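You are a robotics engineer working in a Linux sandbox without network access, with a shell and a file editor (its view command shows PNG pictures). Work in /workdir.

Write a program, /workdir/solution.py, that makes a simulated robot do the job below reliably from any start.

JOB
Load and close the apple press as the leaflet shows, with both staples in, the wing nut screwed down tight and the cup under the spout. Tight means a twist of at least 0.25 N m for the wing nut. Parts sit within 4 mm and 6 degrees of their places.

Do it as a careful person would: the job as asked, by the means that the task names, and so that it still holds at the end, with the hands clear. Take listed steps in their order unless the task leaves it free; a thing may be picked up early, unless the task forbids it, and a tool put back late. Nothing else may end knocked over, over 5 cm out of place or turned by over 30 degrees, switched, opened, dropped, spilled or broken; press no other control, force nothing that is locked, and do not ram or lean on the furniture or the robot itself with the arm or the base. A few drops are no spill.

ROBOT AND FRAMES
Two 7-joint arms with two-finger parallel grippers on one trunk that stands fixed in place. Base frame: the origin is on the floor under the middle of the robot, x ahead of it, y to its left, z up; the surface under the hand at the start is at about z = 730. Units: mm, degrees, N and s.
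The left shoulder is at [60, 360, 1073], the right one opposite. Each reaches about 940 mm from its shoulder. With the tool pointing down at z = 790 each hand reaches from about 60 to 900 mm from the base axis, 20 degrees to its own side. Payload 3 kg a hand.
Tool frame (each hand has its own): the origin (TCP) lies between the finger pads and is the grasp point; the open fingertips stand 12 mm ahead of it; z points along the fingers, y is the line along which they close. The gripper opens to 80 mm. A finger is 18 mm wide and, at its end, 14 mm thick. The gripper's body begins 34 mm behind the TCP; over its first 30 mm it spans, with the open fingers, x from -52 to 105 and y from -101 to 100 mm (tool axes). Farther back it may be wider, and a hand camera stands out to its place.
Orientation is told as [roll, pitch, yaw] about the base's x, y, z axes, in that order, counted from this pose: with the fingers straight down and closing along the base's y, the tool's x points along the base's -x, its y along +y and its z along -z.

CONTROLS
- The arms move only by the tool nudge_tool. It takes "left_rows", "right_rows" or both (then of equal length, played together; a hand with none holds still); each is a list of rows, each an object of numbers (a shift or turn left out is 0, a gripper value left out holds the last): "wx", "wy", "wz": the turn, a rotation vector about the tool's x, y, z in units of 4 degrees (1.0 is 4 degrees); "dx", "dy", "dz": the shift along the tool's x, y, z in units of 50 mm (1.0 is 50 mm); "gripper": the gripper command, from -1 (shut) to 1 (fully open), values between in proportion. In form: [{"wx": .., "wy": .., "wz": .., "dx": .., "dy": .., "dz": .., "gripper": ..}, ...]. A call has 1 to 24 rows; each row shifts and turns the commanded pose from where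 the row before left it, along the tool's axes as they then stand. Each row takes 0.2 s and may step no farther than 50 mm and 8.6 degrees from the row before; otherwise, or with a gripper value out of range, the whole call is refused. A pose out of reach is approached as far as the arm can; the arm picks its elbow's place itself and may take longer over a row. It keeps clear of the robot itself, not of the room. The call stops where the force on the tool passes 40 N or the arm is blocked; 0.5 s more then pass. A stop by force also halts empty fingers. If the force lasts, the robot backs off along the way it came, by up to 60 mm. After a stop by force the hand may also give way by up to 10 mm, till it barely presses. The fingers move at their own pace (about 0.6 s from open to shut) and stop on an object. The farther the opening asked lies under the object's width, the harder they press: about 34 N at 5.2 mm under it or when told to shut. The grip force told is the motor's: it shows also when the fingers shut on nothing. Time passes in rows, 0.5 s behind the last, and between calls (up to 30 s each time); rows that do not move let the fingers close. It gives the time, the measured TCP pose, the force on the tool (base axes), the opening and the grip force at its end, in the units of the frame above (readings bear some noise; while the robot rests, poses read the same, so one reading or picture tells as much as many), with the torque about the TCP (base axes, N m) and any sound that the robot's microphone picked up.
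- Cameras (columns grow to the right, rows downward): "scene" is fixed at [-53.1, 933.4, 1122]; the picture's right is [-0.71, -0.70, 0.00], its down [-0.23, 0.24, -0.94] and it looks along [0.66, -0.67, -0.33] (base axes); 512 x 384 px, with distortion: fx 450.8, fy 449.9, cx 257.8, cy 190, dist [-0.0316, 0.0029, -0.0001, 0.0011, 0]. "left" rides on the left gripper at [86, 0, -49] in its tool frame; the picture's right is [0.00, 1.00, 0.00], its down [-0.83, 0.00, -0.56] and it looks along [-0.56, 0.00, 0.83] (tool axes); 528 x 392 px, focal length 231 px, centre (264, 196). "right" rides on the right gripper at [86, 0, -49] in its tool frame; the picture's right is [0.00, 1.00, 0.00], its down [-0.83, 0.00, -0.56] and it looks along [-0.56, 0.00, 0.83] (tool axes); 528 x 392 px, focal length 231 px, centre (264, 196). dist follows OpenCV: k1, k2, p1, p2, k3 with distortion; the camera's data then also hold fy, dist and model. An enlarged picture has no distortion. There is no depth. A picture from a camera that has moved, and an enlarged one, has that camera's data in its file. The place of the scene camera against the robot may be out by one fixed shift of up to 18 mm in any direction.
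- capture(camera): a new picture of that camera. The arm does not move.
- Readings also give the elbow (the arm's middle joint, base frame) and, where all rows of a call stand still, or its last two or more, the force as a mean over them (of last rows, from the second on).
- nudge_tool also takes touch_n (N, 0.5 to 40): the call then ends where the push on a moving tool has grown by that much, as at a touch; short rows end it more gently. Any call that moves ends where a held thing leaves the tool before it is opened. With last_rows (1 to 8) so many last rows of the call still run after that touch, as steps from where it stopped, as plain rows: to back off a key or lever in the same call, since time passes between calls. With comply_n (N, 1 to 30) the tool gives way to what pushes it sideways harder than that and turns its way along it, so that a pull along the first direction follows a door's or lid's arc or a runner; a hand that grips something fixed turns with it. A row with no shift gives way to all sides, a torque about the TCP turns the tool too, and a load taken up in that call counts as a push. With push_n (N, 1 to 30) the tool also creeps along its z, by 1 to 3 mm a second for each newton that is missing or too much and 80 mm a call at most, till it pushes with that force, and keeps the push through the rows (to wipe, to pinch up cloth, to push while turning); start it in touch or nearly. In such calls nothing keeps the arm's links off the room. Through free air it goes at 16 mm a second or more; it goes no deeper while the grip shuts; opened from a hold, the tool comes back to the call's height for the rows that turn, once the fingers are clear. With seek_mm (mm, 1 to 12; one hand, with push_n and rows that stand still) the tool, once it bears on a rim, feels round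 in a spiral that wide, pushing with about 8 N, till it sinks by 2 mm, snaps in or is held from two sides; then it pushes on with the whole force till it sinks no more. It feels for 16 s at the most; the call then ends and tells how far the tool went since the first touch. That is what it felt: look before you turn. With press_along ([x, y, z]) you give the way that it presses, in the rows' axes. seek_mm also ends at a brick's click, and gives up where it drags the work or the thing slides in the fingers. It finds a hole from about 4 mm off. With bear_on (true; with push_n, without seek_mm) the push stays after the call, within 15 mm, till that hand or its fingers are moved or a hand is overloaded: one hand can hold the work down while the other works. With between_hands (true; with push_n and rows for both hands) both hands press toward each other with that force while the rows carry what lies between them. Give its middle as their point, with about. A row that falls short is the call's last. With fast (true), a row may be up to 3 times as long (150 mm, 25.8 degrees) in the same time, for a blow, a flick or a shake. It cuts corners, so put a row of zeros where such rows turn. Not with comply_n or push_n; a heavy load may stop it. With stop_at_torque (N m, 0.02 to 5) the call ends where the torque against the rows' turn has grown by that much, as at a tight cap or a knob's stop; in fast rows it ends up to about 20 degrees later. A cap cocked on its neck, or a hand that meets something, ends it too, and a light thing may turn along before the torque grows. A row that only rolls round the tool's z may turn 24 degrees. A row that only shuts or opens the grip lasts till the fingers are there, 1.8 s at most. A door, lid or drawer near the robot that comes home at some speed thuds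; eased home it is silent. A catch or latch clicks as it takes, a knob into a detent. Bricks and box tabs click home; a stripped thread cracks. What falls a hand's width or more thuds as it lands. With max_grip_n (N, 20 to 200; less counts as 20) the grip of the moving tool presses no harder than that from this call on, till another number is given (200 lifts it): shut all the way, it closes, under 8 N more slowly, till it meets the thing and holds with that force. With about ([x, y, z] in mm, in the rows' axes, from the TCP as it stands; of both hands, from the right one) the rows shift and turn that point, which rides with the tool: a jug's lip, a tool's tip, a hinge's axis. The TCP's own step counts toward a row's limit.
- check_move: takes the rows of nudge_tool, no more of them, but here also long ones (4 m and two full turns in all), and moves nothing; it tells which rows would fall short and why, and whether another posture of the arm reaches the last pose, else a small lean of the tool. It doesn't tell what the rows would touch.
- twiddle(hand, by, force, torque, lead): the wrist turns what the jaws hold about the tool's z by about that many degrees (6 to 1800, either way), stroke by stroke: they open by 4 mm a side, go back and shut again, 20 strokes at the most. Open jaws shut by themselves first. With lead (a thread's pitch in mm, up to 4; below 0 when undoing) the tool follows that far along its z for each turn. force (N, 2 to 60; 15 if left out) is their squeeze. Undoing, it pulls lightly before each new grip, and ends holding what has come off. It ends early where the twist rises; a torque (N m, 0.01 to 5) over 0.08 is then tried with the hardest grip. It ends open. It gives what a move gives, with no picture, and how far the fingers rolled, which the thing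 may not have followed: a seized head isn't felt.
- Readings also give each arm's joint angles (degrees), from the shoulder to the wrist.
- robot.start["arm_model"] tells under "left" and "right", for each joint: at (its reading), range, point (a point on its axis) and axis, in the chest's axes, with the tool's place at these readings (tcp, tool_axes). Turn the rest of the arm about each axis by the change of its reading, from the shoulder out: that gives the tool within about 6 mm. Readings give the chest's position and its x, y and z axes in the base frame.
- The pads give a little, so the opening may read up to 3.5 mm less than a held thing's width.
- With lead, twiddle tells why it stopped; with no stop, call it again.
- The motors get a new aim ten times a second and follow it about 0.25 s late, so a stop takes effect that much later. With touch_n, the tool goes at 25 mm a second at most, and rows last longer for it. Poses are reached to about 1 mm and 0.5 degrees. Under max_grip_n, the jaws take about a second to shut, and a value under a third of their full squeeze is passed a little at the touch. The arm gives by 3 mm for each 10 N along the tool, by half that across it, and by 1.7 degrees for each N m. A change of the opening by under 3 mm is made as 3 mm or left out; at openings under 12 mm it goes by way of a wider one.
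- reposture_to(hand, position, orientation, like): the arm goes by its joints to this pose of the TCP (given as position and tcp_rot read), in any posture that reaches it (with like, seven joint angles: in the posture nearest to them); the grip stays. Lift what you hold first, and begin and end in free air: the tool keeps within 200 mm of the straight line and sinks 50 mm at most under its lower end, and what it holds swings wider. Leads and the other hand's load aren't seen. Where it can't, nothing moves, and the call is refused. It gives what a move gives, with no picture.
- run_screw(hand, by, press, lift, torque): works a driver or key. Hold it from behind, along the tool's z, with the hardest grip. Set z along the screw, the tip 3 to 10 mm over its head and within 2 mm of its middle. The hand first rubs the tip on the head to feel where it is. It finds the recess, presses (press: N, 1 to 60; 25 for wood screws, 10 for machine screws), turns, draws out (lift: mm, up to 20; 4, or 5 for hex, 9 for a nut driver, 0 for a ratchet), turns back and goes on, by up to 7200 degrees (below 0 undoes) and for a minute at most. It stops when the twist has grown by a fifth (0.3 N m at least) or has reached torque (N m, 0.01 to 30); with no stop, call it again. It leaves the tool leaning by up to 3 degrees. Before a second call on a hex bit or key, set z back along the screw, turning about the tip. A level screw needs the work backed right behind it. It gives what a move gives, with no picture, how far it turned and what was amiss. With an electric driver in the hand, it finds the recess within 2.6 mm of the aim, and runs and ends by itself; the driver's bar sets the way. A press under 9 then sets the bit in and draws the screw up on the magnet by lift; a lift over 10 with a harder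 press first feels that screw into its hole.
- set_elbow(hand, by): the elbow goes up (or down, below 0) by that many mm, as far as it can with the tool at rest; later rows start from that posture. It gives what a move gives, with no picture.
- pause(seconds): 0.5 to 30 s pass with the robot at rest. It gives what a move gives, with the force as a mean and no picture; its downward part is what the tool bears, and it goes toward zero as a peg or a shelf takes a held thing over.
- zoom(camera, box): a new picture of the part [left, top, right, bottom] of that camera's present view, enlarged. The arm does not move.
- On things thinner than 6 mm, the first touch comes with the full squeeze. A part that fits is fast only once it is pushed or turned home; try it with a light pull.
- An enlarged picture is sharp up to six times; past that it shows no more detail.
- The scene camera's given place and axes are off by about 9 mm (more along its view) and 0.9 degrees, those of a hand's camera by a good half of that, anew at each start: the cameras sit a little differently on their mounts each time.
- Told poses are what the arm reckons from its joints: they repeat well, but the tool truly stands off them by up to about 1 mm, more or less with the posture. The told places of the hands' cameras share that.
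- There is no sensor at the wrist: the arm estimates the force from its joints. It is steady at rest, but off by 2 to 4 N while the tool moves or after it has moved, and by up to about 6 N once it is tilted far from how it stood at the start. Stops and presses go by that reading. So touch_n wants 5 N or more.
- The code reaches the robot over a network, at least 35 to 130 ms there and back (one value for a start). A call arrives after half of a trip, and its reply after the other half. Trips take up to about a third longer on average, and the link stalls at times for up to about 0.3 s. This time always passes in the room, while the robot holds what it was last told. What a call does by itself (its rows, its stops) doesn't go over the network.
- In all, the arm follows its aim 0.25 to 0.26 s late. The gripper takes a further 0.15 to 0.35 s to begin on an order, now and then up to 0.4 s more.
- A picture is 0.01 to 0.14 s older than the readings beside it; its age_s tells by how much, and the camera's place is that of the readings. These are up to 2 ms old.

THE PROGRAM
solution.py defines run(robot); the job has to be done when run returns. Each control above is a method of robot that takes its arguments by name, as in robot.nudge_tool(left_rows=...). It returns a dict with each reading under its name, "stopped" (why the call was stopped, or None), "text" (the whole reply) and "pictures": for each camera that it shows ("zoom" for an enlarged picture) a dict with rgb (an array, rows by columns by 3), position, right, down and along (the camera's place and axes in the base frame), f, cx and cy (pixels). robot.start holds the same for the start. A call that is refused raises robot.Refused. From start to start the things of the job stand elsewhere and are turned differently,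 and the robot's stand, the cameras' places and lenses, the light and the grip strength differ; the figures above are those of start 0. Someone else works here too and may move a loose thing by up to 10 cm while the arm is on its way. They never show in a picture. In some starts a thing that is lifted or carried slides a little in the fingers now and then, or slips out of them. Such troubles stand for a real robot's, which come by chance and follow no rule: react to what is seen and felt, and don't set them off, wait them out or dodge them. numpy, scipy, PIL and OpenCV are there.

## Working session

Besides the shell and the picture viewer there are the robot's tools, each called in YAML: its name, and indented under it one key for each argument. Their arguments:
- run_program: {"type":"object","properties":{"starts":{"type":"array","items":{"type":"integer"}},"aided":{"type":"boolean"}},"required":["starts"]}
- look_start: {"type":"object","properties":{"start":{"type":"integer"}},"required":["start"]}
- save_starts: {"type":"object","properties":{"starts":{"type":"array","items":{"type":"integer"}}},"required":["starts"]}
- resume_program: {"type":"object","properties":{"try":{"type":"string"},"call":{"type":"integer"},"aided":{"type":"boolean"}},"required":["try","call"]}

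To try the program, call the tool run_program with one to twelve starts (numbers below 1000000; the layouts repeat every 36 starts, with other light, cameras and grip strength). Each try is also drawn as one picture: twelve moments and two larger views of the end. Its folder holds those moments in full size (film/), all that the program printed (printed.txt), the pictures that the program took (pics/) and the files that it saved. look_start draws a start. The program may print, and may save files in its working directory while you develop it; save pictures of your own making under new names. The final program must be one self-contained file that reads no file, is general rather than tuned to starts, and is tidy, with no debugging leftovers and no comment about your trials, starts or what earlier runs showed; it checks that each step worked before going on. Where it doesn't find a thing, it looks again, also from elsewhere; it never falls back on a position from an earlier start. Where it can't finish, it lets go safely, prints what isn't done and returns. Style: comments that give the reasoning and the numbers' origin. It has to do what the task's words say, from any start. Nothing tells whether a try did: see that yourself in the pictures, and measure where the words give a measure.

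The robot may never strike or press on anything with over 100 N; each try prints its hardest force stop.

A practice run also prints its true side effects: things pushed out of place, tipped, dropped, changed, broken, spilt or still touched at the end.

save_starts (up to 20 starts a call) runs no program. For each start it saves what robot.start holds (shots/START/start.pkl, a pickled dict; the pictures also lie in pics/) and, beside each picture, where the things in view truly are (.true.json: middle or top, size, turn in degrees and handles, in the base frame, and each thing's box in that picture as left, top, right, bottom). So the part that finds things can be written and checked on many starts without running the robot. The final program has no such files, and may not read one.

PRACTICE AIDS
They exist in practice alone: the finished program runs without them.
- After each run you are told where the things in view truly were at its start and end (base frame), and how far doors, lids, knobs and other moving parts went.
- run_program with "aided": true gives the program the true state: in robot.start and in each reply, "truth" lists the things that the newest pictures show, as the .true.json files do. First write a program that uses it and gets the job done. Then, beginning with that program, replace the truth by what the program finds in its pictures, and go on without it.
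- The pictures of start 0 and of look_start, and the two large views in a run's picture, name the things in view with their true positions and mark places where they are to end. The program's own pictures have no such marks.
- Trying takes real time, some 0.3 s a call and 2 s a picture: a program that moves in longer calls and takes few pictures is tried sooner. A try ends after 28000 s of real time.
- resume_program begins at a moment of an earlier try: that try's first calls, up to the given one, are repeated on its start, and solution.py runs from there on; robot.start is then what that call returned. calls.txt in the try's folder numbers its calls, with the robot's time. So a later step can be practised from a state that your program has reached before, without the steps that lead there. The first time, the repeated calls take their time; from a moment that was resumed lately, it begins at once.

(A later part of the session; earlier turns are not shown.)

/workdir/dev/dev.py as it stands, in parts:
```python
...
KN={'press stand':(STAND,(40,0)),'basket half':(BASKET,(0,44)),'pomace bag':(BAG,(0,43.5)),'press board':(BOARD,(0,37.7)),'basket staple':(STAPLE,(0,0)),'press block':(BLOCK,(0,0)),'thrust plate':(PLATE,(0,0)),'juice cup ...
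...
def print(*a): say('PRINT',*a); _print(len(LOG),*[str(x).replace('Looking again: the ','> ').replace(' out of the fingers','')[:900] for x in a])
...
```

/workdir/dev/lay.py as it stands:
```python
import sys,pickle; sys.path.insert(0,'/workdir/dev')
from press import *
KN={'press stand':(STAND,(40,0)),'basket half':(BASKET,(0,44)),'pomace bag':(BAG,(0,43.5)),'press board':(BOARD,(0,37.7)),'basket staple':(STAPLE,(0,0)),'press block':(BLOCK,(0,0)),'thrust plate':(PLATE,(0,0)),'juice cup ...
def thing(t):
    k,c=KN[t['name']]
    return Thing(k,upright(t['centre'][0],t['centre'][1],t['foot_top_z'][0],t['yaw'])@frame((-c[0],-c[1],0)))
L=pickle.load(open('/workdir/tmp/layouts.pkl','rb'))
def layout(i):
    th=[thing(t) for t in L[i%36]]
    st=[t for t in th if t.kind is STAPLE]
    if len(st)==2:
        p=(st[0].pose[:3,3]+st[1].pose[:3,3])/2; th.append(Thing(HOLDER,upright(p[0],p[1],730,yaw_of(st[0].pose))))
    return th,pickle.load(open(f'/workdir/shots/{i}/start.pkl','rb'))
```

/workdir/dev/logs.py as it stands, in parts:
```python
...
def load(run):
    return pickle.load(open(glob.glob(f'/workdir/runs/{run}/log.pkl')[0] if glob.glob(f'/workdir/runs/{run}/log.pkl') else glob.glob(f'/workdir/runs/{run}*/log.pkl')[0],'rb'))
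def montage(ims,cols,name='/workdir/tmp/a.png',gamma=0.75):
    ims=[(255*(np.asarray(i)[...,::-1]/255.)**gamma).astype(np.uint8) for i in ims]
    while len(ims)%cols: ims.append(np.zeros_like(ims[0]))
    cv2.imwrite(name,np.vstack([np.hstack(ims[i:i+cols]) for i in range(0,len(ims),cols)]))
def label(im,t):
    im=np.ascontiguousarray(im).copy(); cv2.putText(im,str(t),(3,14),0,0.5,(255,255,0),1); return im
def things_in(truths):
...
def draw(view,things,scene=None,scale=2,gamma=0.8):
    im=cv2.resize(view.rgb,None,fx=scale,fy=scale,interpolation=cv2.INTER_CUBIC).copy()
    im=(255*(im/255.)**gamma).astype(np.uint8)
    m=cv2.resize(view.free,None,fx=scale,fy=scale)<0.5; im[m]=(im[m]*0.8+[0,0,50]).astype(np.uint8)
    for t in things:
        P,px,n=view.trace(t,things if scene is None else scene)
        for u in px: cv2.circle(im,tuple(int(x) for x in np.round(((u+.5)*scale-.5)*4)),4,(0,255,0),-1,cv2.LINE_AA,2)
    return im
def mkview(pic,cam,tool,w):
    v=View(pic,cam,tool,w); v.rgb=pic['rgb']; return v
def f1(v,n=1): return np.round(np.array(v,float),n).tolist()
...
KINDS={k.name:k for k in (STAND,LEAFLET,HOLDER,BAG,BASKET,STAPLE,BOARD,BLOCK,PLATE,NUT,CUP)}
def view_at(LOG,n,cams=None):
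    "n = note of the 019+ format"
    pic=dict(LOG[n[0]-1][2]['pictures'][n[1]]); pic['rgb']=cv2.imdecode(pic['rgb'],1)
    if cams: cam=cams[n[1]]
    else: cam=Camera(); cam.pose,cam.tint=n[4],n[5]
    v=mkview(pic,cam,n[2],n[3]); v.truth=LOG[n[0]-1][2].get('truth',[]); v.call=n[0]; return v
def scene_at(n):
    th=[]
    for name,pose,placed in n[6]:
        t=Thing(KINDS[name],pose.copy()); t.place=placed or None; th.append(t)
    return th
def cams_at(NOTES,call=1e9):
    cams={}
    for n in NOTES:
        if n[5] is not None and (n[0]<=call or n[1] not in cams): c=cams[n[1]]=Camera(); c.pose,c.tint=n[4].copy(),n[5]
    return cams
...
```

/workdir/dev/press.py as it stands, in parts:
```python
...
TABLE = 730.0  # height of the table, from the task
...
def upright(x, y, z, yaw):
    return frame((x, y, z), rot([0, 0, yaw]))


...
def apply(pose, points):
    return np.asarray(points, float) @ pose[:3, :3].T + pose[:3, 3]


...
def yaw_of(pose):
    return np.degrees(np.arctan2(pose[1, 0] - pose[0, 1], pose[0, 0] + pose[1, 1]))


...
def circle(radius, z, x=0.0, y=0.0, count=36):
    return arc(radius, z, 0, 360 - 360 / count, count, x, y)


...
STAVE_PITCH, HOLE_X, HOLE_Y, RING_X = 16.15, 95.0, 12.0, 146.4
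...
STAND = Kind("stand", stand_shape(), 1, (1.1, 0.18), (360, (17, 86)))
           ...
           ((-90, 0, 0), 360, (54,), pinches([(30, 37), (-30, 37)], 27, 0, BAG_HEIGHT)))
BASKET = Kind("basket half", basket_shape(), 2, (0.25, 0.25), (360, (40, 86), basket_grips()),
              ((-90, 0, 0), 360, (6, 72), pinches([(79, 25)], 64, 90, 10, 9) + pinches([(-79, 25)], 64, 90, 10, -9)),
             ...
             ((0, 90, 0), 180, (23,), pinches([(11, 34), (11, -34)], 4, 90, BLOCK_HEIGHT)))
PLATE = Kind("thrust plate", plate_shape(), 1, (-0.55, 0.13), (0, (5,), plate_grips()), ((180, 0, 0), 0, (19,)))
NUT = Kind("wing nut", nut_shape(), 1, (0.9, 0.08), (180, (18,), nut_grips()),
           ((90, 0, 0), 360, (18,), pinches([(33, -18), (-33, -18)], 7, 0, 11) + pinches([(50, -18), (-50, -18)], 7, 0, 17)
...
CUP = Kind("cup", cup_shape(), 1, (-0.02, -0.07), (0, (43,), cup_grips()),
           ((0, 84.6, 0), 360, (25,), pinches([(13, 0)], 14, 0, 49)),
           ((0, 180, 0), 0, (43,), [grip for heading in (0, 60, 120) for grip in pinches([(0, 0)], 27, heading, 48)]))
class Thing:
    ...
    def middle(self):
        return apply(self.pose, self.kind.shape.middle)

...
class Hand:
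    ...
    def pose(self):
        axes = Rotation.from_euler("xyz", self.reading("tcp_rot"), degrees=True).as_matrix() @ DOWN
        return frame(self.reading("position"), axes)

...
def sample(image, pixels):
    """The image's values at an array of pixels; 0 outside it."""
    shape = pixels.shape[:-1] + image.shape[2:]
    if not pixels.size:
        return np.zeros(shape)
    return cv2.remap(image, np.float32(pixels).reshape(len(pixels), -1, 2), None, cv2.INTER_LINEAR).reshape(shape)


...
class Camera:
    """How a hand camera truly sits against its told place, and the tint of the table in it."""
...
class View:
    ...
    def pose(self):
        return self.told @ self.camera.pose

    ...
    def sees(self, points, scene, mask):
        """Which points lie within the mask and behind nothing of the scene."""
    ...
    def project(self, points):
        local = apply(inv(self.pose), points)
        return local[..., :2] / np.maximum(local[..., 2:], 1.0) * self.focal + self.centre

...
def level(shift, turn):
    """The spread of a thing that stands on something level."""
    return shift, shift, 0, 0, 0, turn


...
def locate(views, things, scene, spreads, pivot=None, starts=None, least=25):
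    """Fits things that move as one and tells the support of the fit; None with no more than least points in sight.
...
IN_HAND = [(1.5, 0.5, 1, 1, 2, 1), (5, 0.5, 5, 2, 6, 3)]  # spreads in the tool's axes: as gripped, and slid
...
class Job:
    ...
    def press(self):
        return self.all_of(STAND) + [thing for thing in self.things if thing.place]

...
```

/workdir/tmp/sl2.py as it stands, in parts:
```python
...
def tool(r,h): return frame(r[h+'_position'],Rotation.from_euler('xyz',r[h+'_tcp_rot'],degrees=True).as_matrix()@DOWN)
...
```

```bash
cd /workdir; awk '$1>=499 && $1<=537' runs/025_start82/dev.txt | cut -c1-200; echo; awk '$1>=348 && $1<=444' runs/025_start94/dev.txt | cut -c1-200; echo; awk '$1>=465 && $1<=508' runs/025_start106/dev.txt | cut -c1-200; cat tmp/tr.py tmp/cl.py
```

```text
499      loc stand 0.68 2101 by [-0.1, 0.0, 0.0] 0.0 err [0.6, 0.3, -0.3] 0.1 tilt 0.0/0
499      loc block 0.78 271 by [0.8, 0.3, 0.0] 0.2 err [0.5, 0.6, -0.2] -0.1 tilt 0.0/0
499      loc block 0.79 271 by [-0.1, 0.1, 0.6] 1.1 err [0.4, 0.7, 0.4] 0.0 tilt 1.1/0
499      misfit block 0.36
499 == block rest 0 left lean -20 roll 0.0 skew 0 cost 2.4 place [536.0, -62.0, 741.0] grip [0.0, 26.0, 17.0] t 809.9
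508      loc block 0.89 107 by [1.4, 0.2, 0.0] 0.1 err [1.8, 0.9, -0.2] -0.3 tilt 0.0/0
508      loc block 0.69 130 by [0.9, 1.0, 0.0] 0.1 err [1.3, 1.3, -0.2] -0.1 tilt 0.0/0
508      loc stand 0.73 143 by [-0.1, -0.4, 0.0] 0.1 err [0.5, -0.1, -0.3] 0.0 tilt 0.0/0
514      loc block 0.66 95 by [0.3, 0.3, 0.0] 0.1 err [2.2, 1.1, -0.2] -0.1 tilt 0.0/0
516      grasp left w 24.0 of 24 off 0.5 F [-1.0, 1.8, 0.5]
518      held block 0.88 62 by [-0.0, -0.1, 0.5] 0.5 err [1.5, 0.6, -0.1] -0.7 tilt 0.4/0
525      held block 0.81 62 by [-0.2, 0.2, -0.3] 0.2 err [1.2, 0.1, -0.3] -0.3 tilt 0.4/0
525      loc stand 0.64 937 by [-0.2, 0.2, 0.0] 0.0 err [0.3, 0.1, -0.3] -0.0 tilt 0.0/0
527      held block 0.86 62 by [3.4, -0.3, -0.3] 0.2 err [4.4, -0.8, 0.1] 0.0 tilt 0.5/0
527      loc stand 0.65 977 by [0.4, 0.3, 0.0] 0.0 err [0.7, 0.4, -0.3] -0.0 tilt 0.0/0
531      lower True [-0.4, -0.1, -0.1] w 24.0 F [-1.8, 0.7, 1.5]
536      loc stand 0.67 1916 by [-0.1, -0.1, 0.0] 0.0 err [0.6, 0.3, -0.3] 0.0 tilt 0.0/0
536      loc block 0.8 213 by [-3.8, 0.6, -0.0] 0.1 err [1.0, 0.4, -0.2] 0.1 tilt 0.0/0
536      loc block 0.81 213 by [0.4, -0.0, -0.4] 0.7 err [1.4, 0.4, -0.6] 0.0 tilt 0.7/0
536      misfit block 1.45
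536 PRINT Looking again: the block seems to be off its place.

348      loc stand 0.69 1399 by [0.0, 0.1, 0.0] 0.0 err [-0.6, 1.4, -0.3] 0.3 tilt 0.0/0
348      loc board 0.74 567 by [0.2, -0.8, -0.0] 0.0 err [0.3, 0.4, -0.4] 0.3 tilt 0.0/0
348      loc board 0.79 566 by [0.4, 0.1, -0.7] 0.3 err [0.7, 0.5, -1.1] 0.4 tilt 0.3/0
348      misfit board 0.33
348 == board rest 0 right lean 0 roll 0.0 skew 0 cost 1.7 place [638.0, -191.0, 744.0] grip [0.0, 41.0, 26.0] t 569.5
355      loc board 0.83 348 by [0.8, -0.1, 0.0] 0.2 err [0.9, 1.0, -0.4] 0.2 tilt 0.0/0
355      loc stand 0.48 77 by [-0.2, -0.8, 0.0] 0.1 err [-0.8, 0.6, -0.3] 0.2 tilt 0.0/0
361      loc board 0.8 446 by [0.1, 0.4, 0.0] 0.0 err [1.0, 1.4, -0.4] 0.2 tilt 0.0/0
362      grasp right w 39.6 of 39.5 off 0.4 F [1.2, -2.5, 0.2]
364      held board 0.7 411 by [0.2, -0.7, -0.4] 0.5 err [1.3, 1.1, -1.2] 0.0 tilt 0.3/0
370      held board 0.74 413 by [0.3, -0.7, -0.2] 1.5 err [-1.7, 0.3, -0.6] 1.3 tilt 1.1/0
370      loc stand 0.61 670 by [-0.6, -0.9, 0.0] 0.0 err [-1.3, -0.3, -0.3] 0.2 tilt 0.0/0
372      held board 0.85 322 by [0.1, 0.1, 0.5] 0.5 err [-1.6, 0.7, 0.1] 1.1 tilt 0.4/1
372      loc stand 0.67 640 by [0.0, -0.0, 0.0] 0.0 err [-1.3, -0.3, -0.3] 0.2 tilt 0.0/0
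375      lower False [-0.5, -0.6, 12.7] w 39.6 F [1.3, -1.3, 0.3]
375 PRINT high board
378      held board 0.83 317 by [0.1, -0.1, -0.0] 0.1 err [-1.4, 0.6, -0.1] 0.7 tilt 0.4/1
378      loc stand 0.67 643 by [-0.1, 0.0, 0.0] 0.0 err [-1.4, -0.3, -0.3] 0.2 tilt 0.0/0
381      lower False [-0.8, 0.6, 11.3] w 39.6 F [0.1, -1.4, 1.7]
381 PRINT high board
384      held board 0.83 319 by [-0.3, -0.0, -0.2] 0.1 err [-1.6, 0.1, -0.6] 1.2 tilt 0.4/1
384      loc stand 0.69 671 by [0.1, -0.1, 0.0] 0.0 err [-1.3, -0.4, -0.3] 0.2 tilt 0.0/0
388      lower False [0.4, 0.1, 10.6] w 39.6 F [0.0, -1.3, 0.8]
388 PRINT high board
391      held board 0.83 321 by [0.1, -0.1, -0.1] 0.3 err [-1.4, 0.3, -0.6] 0.9 tilt 0.6/1
391      loc stand 0.68 679 by [-0.3, -0.1, 0.0] 0.1 err [-1.6, -0.5, -0.3] 0.1 tilt 0.0/0
396      lower True [-0.3, 0.4, 1.3] w 39.6 F [0.9, -0.9, 0.1]
401      loc stand 0.69 1380 by [0.1, 0.2, 0.0] 0.1 err [-1.5, -0.3, -0.3] 0.2 tilt 0.0/0
401      loc board 0.82 406 by [1.5, -0.6, -0.0] 1.0 err [-1.6, -0.9, -0.4] 0.2 tilt 0.0/0
401      loc board 0.84 403 by [0.0, -0.1, -0.2] 0.7 err [-1.5, -0.9, -0.6] 0.1 tilt 0.7/0
401      misfit board 0.64
401 == block rest 0 left lean 45 roll 0.0 skew 0 cost 1.5 place [394.0, -43.0, 741.0] grip [0.0, -14.0, 18.0] t 641.9
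413      loc block 0.89 119 by [-0.2, 0.3, 0.0] 0.1 err [-0.3, -0.9, -0.2] 0.1 tilt 0.0/0
413      loc block None 40 by [0.0, 0.0, 0.0] 0.0 err [-0.1, -1.0, -0.2] 0.6 tilt 0.0/0
413      loc block 0.88 127 by [0.2, -0.1, 0.0] 0.0 err [0.2, -1.3, -0.2] -0.3 tilt 0.0/0
413      loc stand 0.89 63 by [3.0, 0.1, 0.0] 0.0 err [1.5, -0.2, -0.3] 0.2 tilt 0.0/0
419      loc block 0.81 159 by [0.9, 0.1, 0.0] 0.1 err [0.6, -0.8, -0.2] -0.0 tilt 0.0/0
421      grasp left w 24.0 of 24 off 0.7 F [1.6, 0.7, -1.7]
423      held block 0.98 122 by [-0.4, -0.4, -0.1] 0.8 err [1.1, -0.7, -0.3] -0.2 tilt 0.7/0
431      held block 0.83 121 by [-0.3, -0.4, 0.5] 0.3 err [1.3, 0.1, 0.7] 0.4 tilt 0.4/1
431      loc stand 0.69 568 by [-1.4, 0.0, 0.0] 0.0 err [0.1, -0.2, -0.3] 0.3 tilt 0.0/0
433      held block 0.86 120 by [-3.6, -0.0, -5.5] 5.8 err [-3.3, -0.3, -5.5] 0.6 tilt 6.0/1
433      loc stand 0.73 720 by [-0.2, 0.2, 0.0] 0.0 err [-0.1, 0.0, -0.3] 0.3 tilt 0.0/0
438      lower True [0.3, -0.4, -0.6] w 24.0 F [1.3, -0.8, 1.4]
443      loc stand 0.73 1583 by [-0.2, -0.4, 0.0] 0.1 err [-0.3, -0.4, -0.3] 0.2 tilt 0.0/0
443      loc block 0.74 256 by [4.9, -0.1, 0.0] 1.1 err [0.1, -1.1, -0.2] -0.8 tilt 0.0/0
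443      loc block 0.79 253 by [-0.5, -0.1, -2.1] 0.7 err [-0.5, -1.3, -2.3] -0.2 tilt 0.5/0
443      misfit block 1.9
443 PRINT Looking again: the block seems to be off its place.

471      loc block 0.93 128 by [-0.6, 0.9, 0.0] 0.1 err [-2.1, -0.8, -0.2] -0.1 tilt 0.0/0
471      loc block None 68 by [0.0, 0.0, 0.0] 0.0 err [-1.5, -0.9, -0.2] 0.4 tilt 0.0/0
471      loc block None 0 by [0.0, 0.0, 0.0] 0.0 err [-0.2, -0.2, -0.2] -0.6 tilt 0.0/0
471      loc stand None 0 by [0.0, -0.0, 0.0] 0.0 err [-0.3, -1.5, -0.3] -0.2 tilt 0.0/0
477      loc block 0.82 196 by [0.4, 0.2, 0.0] 0.1 err [-1.7, -0.6, -0.2] 0.0 tilt 0.0/0
479      grasp left w 24.1 of 24 off 0.7 F [1.0, 0.3, -1.2]
481      held block 0.98 144 by [-0.5, 0.8, -0.7] 0.5 err [-1.5, -0.5, -0.9] 0.2 tilt 0.4/0
487      held block 0.89 145 by [0.2, -0.4, 0.3] 0.3 err [-1.8, 0.3, -0.5] -0.4 tilt 0.1/0
487      loc stand 0.66 807 by [-1.5, 0.3, 0.0] 0.2 err [-1.8, -1.2, -0.3] 0.0 tilt 0.0/0
489      held block 0.89 146 by [0.1, -0.3, -0.4] 0.4 err [-1.1, 0.3, -0.7] -0.0 tilt 0.3/0
489      loc stand 0.67 900 by [0.1, -0.1, 0.0] 0.0 err [-1.7, -1.3, -0.3] 0.1 tilt 0.0/0
494      lower False [0.8, -0.0, 3.3] w 24.1 F [1.9, 0.6, -1.4]
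494 PRINT high block
497      held block 0.9 146 by [0.1, 0.3, 0.1] 0.1 err [-0.6, 0.1, -0.6] 0.2 tilt 0.3/1
497      loc stand 0.63 888 by [0.1, -0.1, 0.0] 0.1 err [-1.6, -1.4, -0.3] 0.2 tilt 0.0/0
502      lower True [1.0, -0.1, 0.3] w 24.1 F [3.0, -1.4, -0.6]
507      loc stand 0.63 2007 by [-0.2, 0.4, 0.0] 0.1 err [-1.8, -1.0, -0.3] 0.1 tilt 0.0/0
507      loc block 0.77 284 by [-1.0, 1.2, -0.0] 2.0 err [-0.6, -0.2, -0.2] 0.2 tilt 0.0/0
507      loc block 0.79 282 by [-0.2, 0.0, 0.6] 1.6 err [-0.8, -0.2, 0.4] 0.3 tilt 1.6/0
507      misfit block 0.44
507 == block rest 0 left lean 20 roll 0.0 skew 0 cost 1.2 place [533.0, -66.0, 741.0] grip [0.0, 26.0, 17.0] t 812.2
import sys,pickle,glob; sys.path.insert(0,'/workdir/dev')
from logs import *
LOG=load(sys.argv[1])[0]; names=sys.argv[2].split(','); last={}
lo,hi=(int(sys.argv[3]),int(sys.argv[4])) if len(sys.argv)>3 else (0,1e9)
st=None
for i,(t,a,r) in enumerate(LOG):
    tr=r.get('truth') or []
    for x in tr:
        if x['name']=='press stand': st=thing(x).pose
    if t!='capture' or st is None or not lo<=i<=hi: continue
    row=sorted((x['name'].split()[-1],f1(apply(inv(st),x['centre']),0),round(wrap(x['yaw']-yaw_of(st),180)),x['tilt']) for x in tr if any(n in x['name'] for n in names) and norm(apply(inv(st),x['centre'])[:2])<130)
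    if row and row!=last: print(i+1,*[f'{a}{b}{c}/{d}' for a,b,c,d in row]); last=row
"clearance of hand/arm/load to the screw along the rows of calls: RUN lo hi"
import sys; sys.path.insert(0,'/workdir/dev')
from logs import *
def pose_of(d,h): return frame(d[h+'_position'],Rotation.from_euler('xyz',d[h+'_tcp_rot'],degrees=True).as_matrix()@DOWN)
def rowsposes(p,rows):
    out=[]
    for r in rows:
        q=p@frame([50*r.get(k,0) for k in('dx','dy','dz')],rot([4*r.get(k,0) for k in('wx','wy','wz')])); out+=[between(p,q,.5),q]; p=q
    return out
def scan(run,lo,hi,limit=1e9):
    LOG,NOTES,AM,MARKS=load(run); start=dict(layout(3)[1]); start['arm_model']=AM
    arms={h:Arm(start,h) for h in HANDS}; R={}; stand=None
    HP=[s.surface(5) for s in HOUSING.solids]
    for i,(tool,a,d) in enumerate(LOG[:hi]):
        for t in d.get('truth',[]) if tool=='capture' else []:
            if t['name']=='press stand': stand=thing(t)
        if i+1>=lo and tool=='nudge_tool' and stand is not None:
            h='left' if 'left_rows' in a else 'right'; ps=rowsposes(pose_of(R,h),a[h+'_rows']); end=pose_of(d,h)
            if d.get('stopped'): ps=ps[:1+int(np.argmin([apart(p,end)[0] for p in ps]))]
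            j0,j1=np.array(R[h+'_joint angles'],float),np.array(d[h+'_joint angles'],float); best={}
            def dist(P):
                l=apply(inv(stand.pose),P); return np.hypot(np.maximum(norm(l[:,:2],axis=1)-7.9,0),np.maximum(l[:,2]-248,0))
            j=j0[None]
            for k,p in enumerate(ps):
                for n,P in enumerate(HP): best[n]=min(best.get(n,999),dist(apply(p,P)).min())
                best['f']=min(best.get('f',999),dist(apply(p,finger_points(R[h+'_grip_width']))).min())
                j,_=arms[h].approach(j,p[None],4); _,pts,ax=arms[h].forward(j)
                best['arm']=min(best.get('arm',999),dist((pts[:,5,None]+arms[h].balls@ax[:,4:6])[0]).min()-BULK)
            if min(best.values())<limit: print(i+1,h,len(ps)//2,'touch' if 'touch_n' in a else '',f1(apply(inv(stand.pose),end[:3,3]),0),{k:round(v) for k,v in best.items() if v<60},'jerr',round(np.abs(j[0]-j1).max()),'F',d[h+'_wrist_force'],f1(stand.pose[:2,3]),(d.get('stopped') or '')[:30])
        R.update(d)
if __name__=='__main__': scan(sys.argv[1],int(sys.argv[2]),int(sys.argv[3]),*map(float,sys.argv[4:]))
```

```bash
cd /workdir; export OMP_NUM_THREADS=1 OPENBLAS_NUM_THREADS=1; cat > tmp/h0.py <<'E'
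"collect the in-hand sequences (look after lift, outside, above) of all logged runs"
import sys; sys.path.insert(0,'/workdir/dev')
from logs import *
import re
out=[]
for run in sys.argv[1:]:
    LOG,NOTES,model,MARKS=load(run); byc={n[0]:n for n in NOTES}
    seq=None
    for l in open(glob.glob(f'/workdir/runs/{run}*/dev.txt')[0]).read().split('\n'):
        m=re.match(r'(\d+) == (.*) rest (\d) (\w+) lean (\S+) roll (\S+) skew (\S+)',l)
        if m:
            seq=dict(run=run,kind=m[2],lean=float(m[5]),place=' place ' in l and 'MEET' not in l,looks=[],closed=False); 
        m=re.match(r'(\d+)\s+held ',l)
        if m and seq and not seq['closed']:
            c=int(m[1]); n=byc[c]; seq['looks'].append((n,LOG[c-1][2]))
        if seq and not seq['closed'] and re.match(r'(\d+)\s+(lower|pin)',l):
            seq['closed']=True
            if seq['place'] and len(seq['looks'])==3 and seq['looks'][0][1].get('truth'): out.append(seq)
print(len(out)); pickle.dump(out,open('/workdir/tmp/seqs.pkl','wb'))
E
python3 tmp/h0.py $(ls runs | grep -E "^02[245]"); ls -la tmp/seqs.pkl
grep -hE "^[0-9]+ +held" runs/02[245]*/dev.txt | sed -E 's/^[0-9]+ +held //; s/basket half/basket/; s/thrust plate/plate/; s/wing nut/nut/' | python3 -c "
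import sys,collections,numpy as np
d=collections.defaultdict(list)
for l in sys.stdin:
    a=l.split()
    if a[1]!='None': d[a[0]].append((float(a[1]),int(a[2])))
    else: d[a[0]+' none'].append((0,int(a[2])))
for k,v in d.items(): print(k,len(v),'lowest',sorted(x[0] for x in v)[:8],'median',np.median([x[0] for x in v]),'points',np.percentile([x[1] for x in v],[0,50]))
"
```

```text
154
-rw-r--r-- 1 agent agent 41203785 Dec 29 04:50 tmp/seqs.pkl
bag 77 lowest [0.16, 0.6, 0.62, 0.63, 0.63, 0.63, 0.64, 0.64] median 0.8 points [121. 182.]
basket 65 lowest [0.7, 0.72, 0.72, 0.74, 0.75, 0.76, 0.77, 0.77] median 0.82 points [152. 247.]
staple 60 lowest [0.64, 0.68, 0.68, 0.68, 0.68, 0.7, 0.73, 0.73] median 0.815 points [ 91. 127.]
board 74 lowest [0.55, 0.56, 0.59, 0.61, 0.61, 0.61, 0.62, 0.62] median 0.74 points [191.  393.5]
block 132 lowest [0.51, 0.55, 0.67, 0.69, 0.71, 0.74, 0.76, 0.77] median 0.88 points [ 62. 143.]
plate 30 lowest [0.74, 0.74, 0.74, 0.75, 0.75, 0.75, 0.76, 0.76] median 0.78 points [251. 288.]
nut 42 lowest [0.53, 0.54, 0.55, 0.55, 0.55, 0.55, 0.56, 0.57] median 0.6 points [235. 273.]
cup 33 lowest [0.3, 0.32, 0.34, 0.72, 0.77, 0.78, 0.78, 0.79] median 0.83 points [ 98. 206.]
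```

```bash
cd /workdir; export OMP_NUM_THREADS=1 OPENBLAS_NUM_THREADS=1; cat > tmp/h1.py <<'E'
"variants of the in-hand and press fits: error of part-in-stand at the last look"
import sys; sys.path.insert(0,'/workdir/dev')
from logs import *
seqs=pickle.load(open('/workdir/tmp/seqs.pkl','rb'))
def mk(n,r):
    pic=dict(r['pictures'][n[1]]); pic['rgb']=cv2.imdecode(pic['rgb'],1); cam=Camera(); cam.pose,cam.tint=n[4],n[5]
    v=mkview(pic,cam,n[2],n[3]); v.truth=r['truth']; return v
def flat(press):
    st=press[0]; ch=upright(*st.pose[:2,3],TABLE,yaw_of(st.pose))@inv(st.pose)
    for t in press: t.pose=ch@t.pose
def held0(v,t,scene,nom,k): return locate([v],[t],scene,IN_HAND,v.tool,[v.tool@nom,t.pose])
def held1(v,t,scene,nom,k): return locate([v],[t],scene,[(0.5,0.3,0.4,0.4,0.6,0.4)]*(k>0)+IN_HAND,v.tool,[t.pose,v.tool@nom] if k else [v.tool@nom,t.pose])
def press0(v,press,scene): return locate([v],press,scene,[level(0.8,0.25),level(2.5,1)],press[0].pose,least=60)
def press1(v,press,scene):
    r=locate([v],press,scene,[(0.8,0.8,0.8,0,0,0.25),(2.5,2.5,0.8,0,0,1)],press[0].pose,least=60); flat(press); return r
def press2(v,press,scene):
    r=locate([v],press,scene,[(0.8,0.8,0.8,0.25,0.25,0.25),(2.5,2.5,0.8,.25,.25,1)],press[0].pose,least=60); flat(press); return r
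def press3(v,press,scene):
    r=locate([v],press,scene,[level(0.3,0.1),level(2.5,1)],press[0].pose,least=60); return r
def press4(v,press,scene): return None
HV=[held0,held1]; PV=[press0,press1,press2,press3,press4]
out=[]
part,parts=int(sys.argv[1]),2
for s in seqs[part::parts]:
    vs=[mk(*x) for x in s['looks']]; kind=KINDS[s['kind']]
    def scene0():
        scene=scene_at(s['looks'][0][0]); t=min((x for x in scene if x.kind is kind),key=lambda x:norm(x.middle()-vs[0].tool[:3,3])); return scene,t
    tr=vs[2].truth; tst=[thing(t) for t in tr if t['name']=='press stand']
    c=[t for t in tr if t['name'] in KN and KN[t['name']][0] is kind]
    if not tst or not c: continue
    tt=min(c,key=lambda t:norm(t['centre']-vs[2].tool[:3,3])); H=[];P=[]
    for f in HV:
        scene,t=scene0(); nom=held=inv(vs[0].tool)@t.pose
        for k,v in enumerate(vs):
            t.pose=v.tool@held; f(v,t,scene,nom,k); held=inv(v.tool)@t.pose
        H.append(apply(t.pose,(*KN[tt['name']][1],kind.shape.middle[2])))
    for f in PV:
        scene,t=scene0(); press=[x for x in scene if x.kind is STAND]+[x for x in scene if x.place]
        for v in vs[1:]:
            t.pose=v.tool@held; f(v,press,scene)
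        P.append(press[0].pose)
    true=apply(inv(tst[0].pose),tt['centre'])
    out.append((s['run'],s['looks'][2][0][0],s['kind'],s['lean'],np.array([[apply(inv(p),h)-true for p in P] for h in H]),np.array(H)-tt['centre']))
pickle.dump(out,open(f'/workdir/tmp/h1_{part}.pkl','wb'))
E
cat > tmp/h2.py <<'E'
import pickle,numpy as np
o=pickle.load(open('/workdir/tmp/h1_0.pkl','rb'))+pickle.load(open('/workdir/tmp/h1_1.pkl','rb'))
np.set_printoptions(precision=2,suppress=True,linewidth=200)
for k in sorted({x[2] for x in o})+['']:
    e=np.array([np.linalg.norm(x[4][...,:2],axis=-1) for x in o if k in x[2]]); print(k or 'ALL',len(e),'rms',*np.sqrt((e**2).mean(0)),'max',*e.max(0))
for x in o:
    e=np.linalg.norm(x[4][...,:2],axis=-1)
    if e[:,:3].max()>2.5: print(x[:4],*e,'held err',*x[5])
E
(python3 tmp/h1.py 0 & python3 tmp/h1.py 1; wait); python3 tmp/h2.py
```

```text
bag 21 rms [1.54 1.5  1.52 1.57 1.61] [1.56 1.52 1.55 1.59 1.65] max [2.44 2.32 2.49 2.51 2.8 ] [2.55 2.44 2.6  2.62 2.91]
basket half 21 rms [1.24 1.24 1.09 1.21 1.7 ] [1.27 1.27 1.12 1.24 1.69] max [3.6  3.59 3.04 3.6  6.57] [3.65 3.67 3.13 3.66 6.51]
block 42 rms [1.42 1.42 1.48 1.41 1.89] [1.5  1.49 1.54 1.47 1.95] max [3.94 4.06 4.8  3.97 4.54] [5.48 5.59 6.34 5.52 5.57]
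board 20 rms [1.26 1.26 1.36 1.19 1.41] [1.24 1.24 1.35 1.17 1.4 ] max [2.17 2.58 2.96 1.95 2.55] [2.16 2.57 2.95 1.9  2.54]
cup 10 rms [2.22 2.33 2.33 2.21 1.51] [2.25 2.34 2.32 2.24 1.64] max [3.58 4.21 5.18 3.64 2.32] [3.68 4.23 5.21 3.74 2.51]
staple 20 rms [1.23 1.24 1.16 1.22 1.57] [1.18 1.19 1.09 1.16 1.45] max [2.81 2.73 2.27 2.8  3.03] [2.8  2.72 2.27 2.81 3.03]
thrust plate 10 rms [1.24 1.26 1.01 1.3  1.93] [1.27 1.28 1.04 1.33 1.97] max [2.18 2.21 1.67 2.3  3.2 ] [2.2  2.23 1.68 2.32 3.25]
wing nut 10 rms [1.85 1.84 1.81 1.84 2.04] [1.95 1.94 1.94 1.95 2.1 ] max [2.83 2.82 2.83 2.79 3.08] [3.86 3.84 3.88 3.83 3.62]
ALL 154 rms [1.46 1.47 1.46 1.45 1.72] [1.49 1.49 1.48 1.48 1.74] max [3.94 4.21 5.18 3.97 6.57] [5.48 5.59 6.34 5.52 6.51]
('022_start102', 678, 'cup', -28.0) [3.56 4.21 5.18 3.54 0.79] [3.59 4.23 5.21 3.57 0.86] held err [0.73 1.54 0.26] [0.77 1.66 0.4 ]
('022_start96', 741, 'block', -20.0) [3.28 3.42 3.67 3.28 3.43] [3.01 3.13 3.39 3.   3.16] held err [-2.4   0.24  0.52] [-2.08  0.39  0.51]
('024_start96', 301, 'staple', 0.0) [2.81 2.73 2.27 2.8  3.03] [2.8  2.72 2.27 2.81 3.03] held err [ 0.87 -0.22 -0.73] [ 1.16 -0.13 -1.01]
('024_start96', 418, 'board', 0.0) [2.17 2.58 2.96 1.5  2.55] [2.16 2.57 2.95 1.5  2.54] held err [-0.26 -1.75 -0.82] [-0.26 -1.74 -0.79]
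('024_start96', 550, 'block', 20.0) [2.51 2.16 1.85 2.04 1.86] [2.27 1.92 1.6  1.81 1.65] held err [-0.97 -0.41 -1.17] [-0.78 -0.26  0.02]
('025_start106', 661, 'wing nut', 0.0) [2.65 2.63 2.32 2.71 3.08] [2.9  2.89 2.59 2.98 3.32] held err [ 1.25 -0.5  -0.55] [ 1.61 -0.8  -0.77]
('025_start107', 764, 'cup', -28.0) [3.58 3.37 1.3  3.64 1.56] [3.68 3.47 1.39 3.74 1.65] held err [ 0.31 -1.37  0.06] [ 0.25 -1.5   0.  ]
('025_start82', 527, 'block', -20.0) [3.94 4.06 4.8  3.97 3.97] [5.48 5.59 6.34 5.52 5.57] held err [ 4.47 -0.71  0.14] [ 6.1  -0.48 -1.01]
('025_start94', 64, 'bag', 25.0) [2.44 2.32 2.49 2.51 2.8 ] [2.55 2.44 2.6  2.62 2.91] held err [ 1.32 -2.57  0.41] [ 1.45 -2.58  0.38]
('025_start94', 433, 'block', 45.0) [2.92 2.9  2.78 2.94 4.54] [2.91 2.9  2.77 2.93 4.53] held err [-3.34 -0.39 -5.49] [-3.33 -0.42 -5.53]
('022_start96', 904, 'wing nut', 0.0) [2.6  2.59 2.28 2.56 2.5 ] [2.33 2.33 2.08 2.3  2.26] held err [-0.01 -2.74 -0.16] [ 0.29 -2.61 -0.27]
('022_start97', 713, 'cup', -21.0) [2.69 2.41 2.43 2.63 1.33] [3.19 2.91 2.93 3.13 1.81] held err [0.09 0.56 0.74] [0.45 0.21 1.27]
('024_start105', 267, 'basket half', 45.0) [3.6  3.59 3.04 3.6  2.19] [3.65 3.67 3.13 3.66 2.28] held err [ 0.29  1.01 -0.39] [ 0.29  0.86 -0.59]
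('024_start96', 234, 'basket half', 45.0) [2.61 2.9  2.27 2.59 6.57] [2.79 3.02 2.39 2.78 6.51] held err [0.14 0.01 0.1 ] [ 0.06 -0.19 -0.2 ]
('024_start96', 758, 'wing nut', 0.0) [2.83 2.82 2.83 2.79 2.58] [3.86 3.84 3.88 3.83 3.62] held err [-0.33 -2.76 -0.74] [-0.48 -3.79 -1.26]
```

```bash
cd /workdir; export OMP_NUM_THREADS=1 OPENBLAS_NUM_THREADS=1; cat > tmp/h3.py <<'E'
import sys; sys.path.insert(0,'/workdir/dev')
from logs import *
ims=[]
for a in sys.argv[1:]:
    run,c=a.split(':'); c=int(c)
    LOG,NOTES,model,MARKS=load(run); k=[i for i,n in enumerate(NOTES) if n[0]==c][0]
    v=view_at(LOG,NOTES[k]); sc=scene_at(NOTES[k]); nx=scene_at(NOTES[k+1])
    th=things_in([v.truth]); th=[t for t in th if norm(t.middle()-v.tool[:3,3])<300]
    held=min(sc,key=lambda t:norm(t.middle()-v.tool[:3,3]))
    show=[t for t in sc if t.kind is STAND or t.place]+[held]
    raw=cv2.resize(v.rgb,None,fx=1.5,fy=1.5,interpolation=cv2.INTER_CUBIC)
    ims+= [label(raw,a),cv2.resize(draw(v,show,scale=3,gamma=1),raw.shape[1::-1],interpolation=cv2.INTER_AREA)]
montage(ims,2,gamma=0.85)
E
python3 tmp/h3.py 022_start102:678 025_start107:764
```

```text
(no output)
```

View /workdir/tmp/a.png

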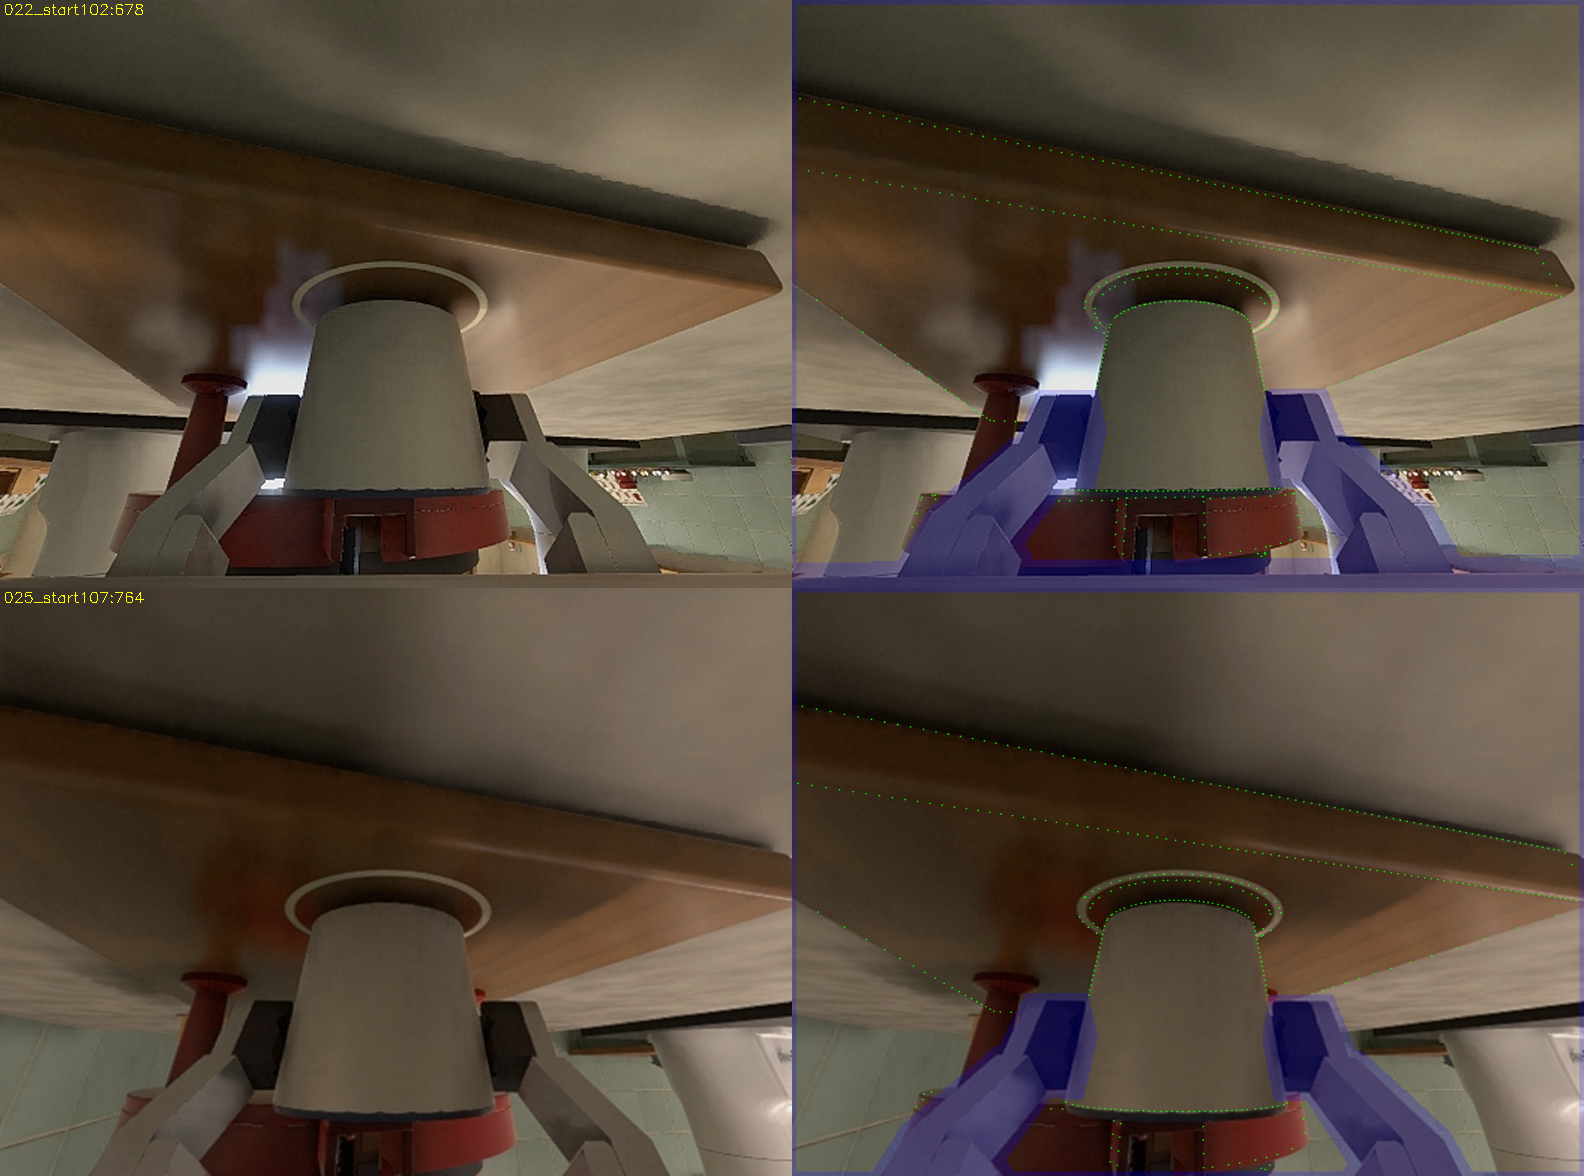

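```bash
cd /workdir; export OMP_NUM_THREADS=1 OPENBLAS_NUM_THREADS=1; cat > tmp/h4.py <<'E'
import sys; sys.path.insert(0,'/workdir/dev')
from logs import *
seqs=[s for s in pickle.load(open('/workdir/tmp/seqs.pkl','rb')) if s['kind']=='cup']
from scipy.optimize import least_squares
def mk(n,r):
    pic=dict(r['pictures'][n[1]]); pic['rgb']=cv2.imdecode(pic['rgb'],1); cam=Camera(); cam.pose,cam.tint=n[4],n[5]
    v=mkview(pic,cam,n[2],n[3]); v.truth=r['truth']; return v
ims=[]
for s in seqs:
  for k in (1,2):
    v=mk(*s['looks'][k]); st=[thing(t) for t in v.truth if t['name']=='press stand'][0]; sc=scene_at(s['looks'][k][0]); cup=[t for t in sc if t.kind is CUP]
    g=np.float32(v.rgb).mean(2); ang=np.radians(np.arange(0,360,5)); rr=np.arange(22,39,0.1)
    P=apply(st.pose,np.dstack([RING_X+np.outer(np.cos(ang),rr),np.outer(np.sin(ang),rr),np.full((len(ang),len(rr)),18.)]))
    ok=v.sees(P.reshape(-1,3),cup,v.free).reshape(P.shape[:2]); prof=sample(g,v.project(P)); pts=[];W=[]
    for a,p,o in zip(ang,prof,ok):
        if o[40:140].all():
            p=np.where(o,p,np.nan); i=40+np.nanargmax(p[40:140]); base=np.nanmedian(p[np.abs(np.arange(len(p))-i)>28]); half=(p[i]+base)/2
            if p[i]<base*1.3: continue
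            l=i;r=i
            while l>0 and p[l]>half: l-=1
            while r<len(p)-1 and p[r]>half: r+=1
            c=(rr[l]+rr[r])/2; pts.append((c*np.cos(a),c*np.sin(a))); W.append((p[l:r].clip(base)-base).sum()*0.1/(p[i]-base)*0+rr[r]-rr[l])
    if len(pts)>12:
        pts=np.array(pts); f=least_squares(lambda x:norm(pts-x[:2],axis=1)-x[2],[0,0,30],loss='cauchy',f_scale=.3).x
        f2=least_squares(lambda x:norm(pts-x[:2],axis=1)-30,[0,0],loss='cauchy',f_scale=.3).x
        print(s['run'],s['lean'],k,len(pts),'free',f1(f),'r30',f1(f2),'w',f1(np.percentile(W,[10,50,90])),'cam',f1(apply(inv(st.pose),v.pose[:3,3]),0))
E
python3 tmp/h4.py
```

```text
022_start102 -28.0 2 33 free [-1.0, 2.2, 29.9] r30 [-1.1, 2.2] w [2.0, 2.5, 2.6] cam [245.0, 28.0, 66.0]
022_start96 -21.0 1 25 free [-0.4, -0.7, 29.6] r30 [-0.3, -1.2] w [2.5, 2.6, 2.8] cam [238.0, 71.0, 84.0]
022_start96 -21.0 2 39 free [-1.4, -1.8, 30.0] r30 [-1.4, -1.8] w [2.4, 2.6, 2.7] cam [219.0, 73.0, 80.0]
022_start97 -21.0 1 27 free [-2.4, -1.8, 29.9] r30 [-2.3, -1.9] w [2.3, 2.5, 2.7] cam [234.0, 72.0, 82.0]
022_start97 -21.0 2 40 free [-2.4, -2.1, 30.0] r30 [-2.4, -2.1] w [2.3, 2.4, 2.6] cam [218.0, 75.0, 78.0]
024_start105 -21.0 1 21 free [-1.8, 0.6, 30.0] r30 [-1.8, 0.5] w [2.7, 2.8, 2.9] cam [233.0, -71.0, 85.0]
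024_start105 -21.0 2 39 free [-1.5, 0.3, 29.7] r30 [-1.8, 0.5] w [2.6, 2.7, 2.8] cam [216.0, -70.0, 85.0]
024_start96 -21.0 1 27 free [-1.7, -2.4, 29.9] r30 [-1.7, -2.6] w [2.5, 2.7, 2.9] cam [239.0, 71.0, 79.0]
024_start96 -21.0 2 42 free [-1.6, -2.5, 30.0] r30 [-1.6, -2.5] w [2.4, 2.6, 2.7] cam [218.0, 70.0, 78.0]
025_start106 -10.0 1 18 free [-1.3, -0.6, 29.5] r30 [-1.1, -0.1] w [2.6, 2.6, 2.6] cam [238.0, -74.0, 101.0]
025_start106 -10.0 2 40 free [-1.4, -0.2, 29.8] r30 [-1.6, -0.1] w [2.5, 2.6, 2.7] cam [219.0, -72.0, 101.0]
025_start107 -28.0 2 41 free [-0.5, -0.5, 30.1] r30 [-0.4, -0.5] w [2.5, 2.7, 2.8] cam [245.0, 21.0, 58.0]
025_start73 -21.0 2 39 free [-1.2, 1.2, 29.9] r30 [-1.4, 1.2] w [2.5, 2.7, 2.8] cam [255.0, 1.0, 87.0]
025_start82 -28.0 2 41 free [-0.5, 1.2, 29.8] r30 [-0.7, 1.2] w [2.4, 2.6, 2.7] cam [257.0, 2.0, 58.0]
025_start94 -21.0 1 22 free [-0.1, -1.1, 29.8] r30 [-0.0, -1.4] w [2.4, 2.6, 2.7] cam [239.0, 77.0, 90.0]
025_start94 -21.0 2 40 free [0.2, -1.0, 29.8] r30 [-0.0, -1.2] w [2.4, 2.5, 2.6] cam [222.0, 74.0, 88.0]
```

```bash
cd /workdir; export OMP_NUM_THREADS=1 OPENBLAS_NUM_THREADS=1; cat > tmp/h5.py <<'E'
import sys; sys.path.insert(0,'/workdir/dev')
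from logs import *
from scipy.optimize import least_squares
rows=[]
for run in sys.argv[1:]:
  LOG,NOTES,model,MARKS=load(run); cams=cams_at(NOTES,100)
  for n in NOTES:
    tr=LOG[n[0]-1][2].get('truth') or []; st=[thing(t) for t in tr if t['name']=='press stand']
    if not st or run=='025_start101': continue
    st=st[0]; v=view_at(LOG,n,cams); sc=things_in([tr]); ring=apply(st.pose,circle(30,18.3,RING_X))
    if v.sees(ring,sc,v.free).mean()<0.6: continue
    g=np.float32(v.rgb)[...,2]; ang=np.radians(np.arange(0,360,6)); rr=np.arange(22,39,0.1)
    P=apply(st.pose,np.dstack([RING_X+np.outer(np.cos(ang),rr),np.outer(np.sin(ang),rr),np.full((len(ang),len(rr)),18.3)]))
    ok=v.sees(P.reshape(-1,3),sc,v.free).reshape(P.shape[:2]); prof=sample(cv2.GaussianBlur(g,(0,0),.7),v.project(P)); pts=[]
    for a,p,o in zip(ang,prof,ok):
        if o[30:140].all():
            i=35+np.argmax(p[35:135]); base=np.percentile(p[o],20)
            if p[i]<base*1.4: continue
            w=(p-(p[i]+base)/2).clip(0)*(np.abs(np.arange(len(p))-i)<35); c=w@rr/w.sum(); pts.append((c*np.cos(a),c*np.sin(a)))
    if len(pts)>30:
        pts=np.array(pts); f=least_squares(lambda x:norm(pts-x[:2],axis=1)-30,[0,0],loss='cauchy',f_scale=.4).x
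        eye=apply(inv(st.pose),v.pose[:3,3])-[RING_X,0,18.3]; rows.append((*f,*eye[:2]/eye[2],norm(eye)))
  r=np.array(rows); print(run,len(rows),flush=True)
r=np.array(rows); r=r[norm(r[:,:2],axis=1)<5]
A=np.vstack([np.c_[np.ones(len(r)),0*r[:,0],r[:,2]],np.c_[0*r[:,0],np.ones(len(r)),r[:,3]]]); b=np.r_[r[:,0],r[:,1]]
x=least_squares(lambda x:A@x-b,[0,0,0],loss='cauchy').x; print('dx dy -dz',x,'resid',np.std(A@x-b),'mean',r[:,:2].mean(0),'steep',r[norm(r[:,2:4],axis=1)<.6,:2].mean(0))
E
python3 tmp/h5.py $(ls runs | grep -E "^02[245]")
```

```text
022_start102 17
022_start105 31
022_start96 54
022_start97 72
024_start105 83
024_start96 105
025_start101 105
025_start106 126
025_start107 146
025_start73 169
025_start82 184
025_start94 191
dx dy -dz [-0.54415435 -0.05362475 -0.13244502] resid 1.0315389809306632 mean [-0.61415259  0.16489562] steep [-0.70244338  0.16217375]
```

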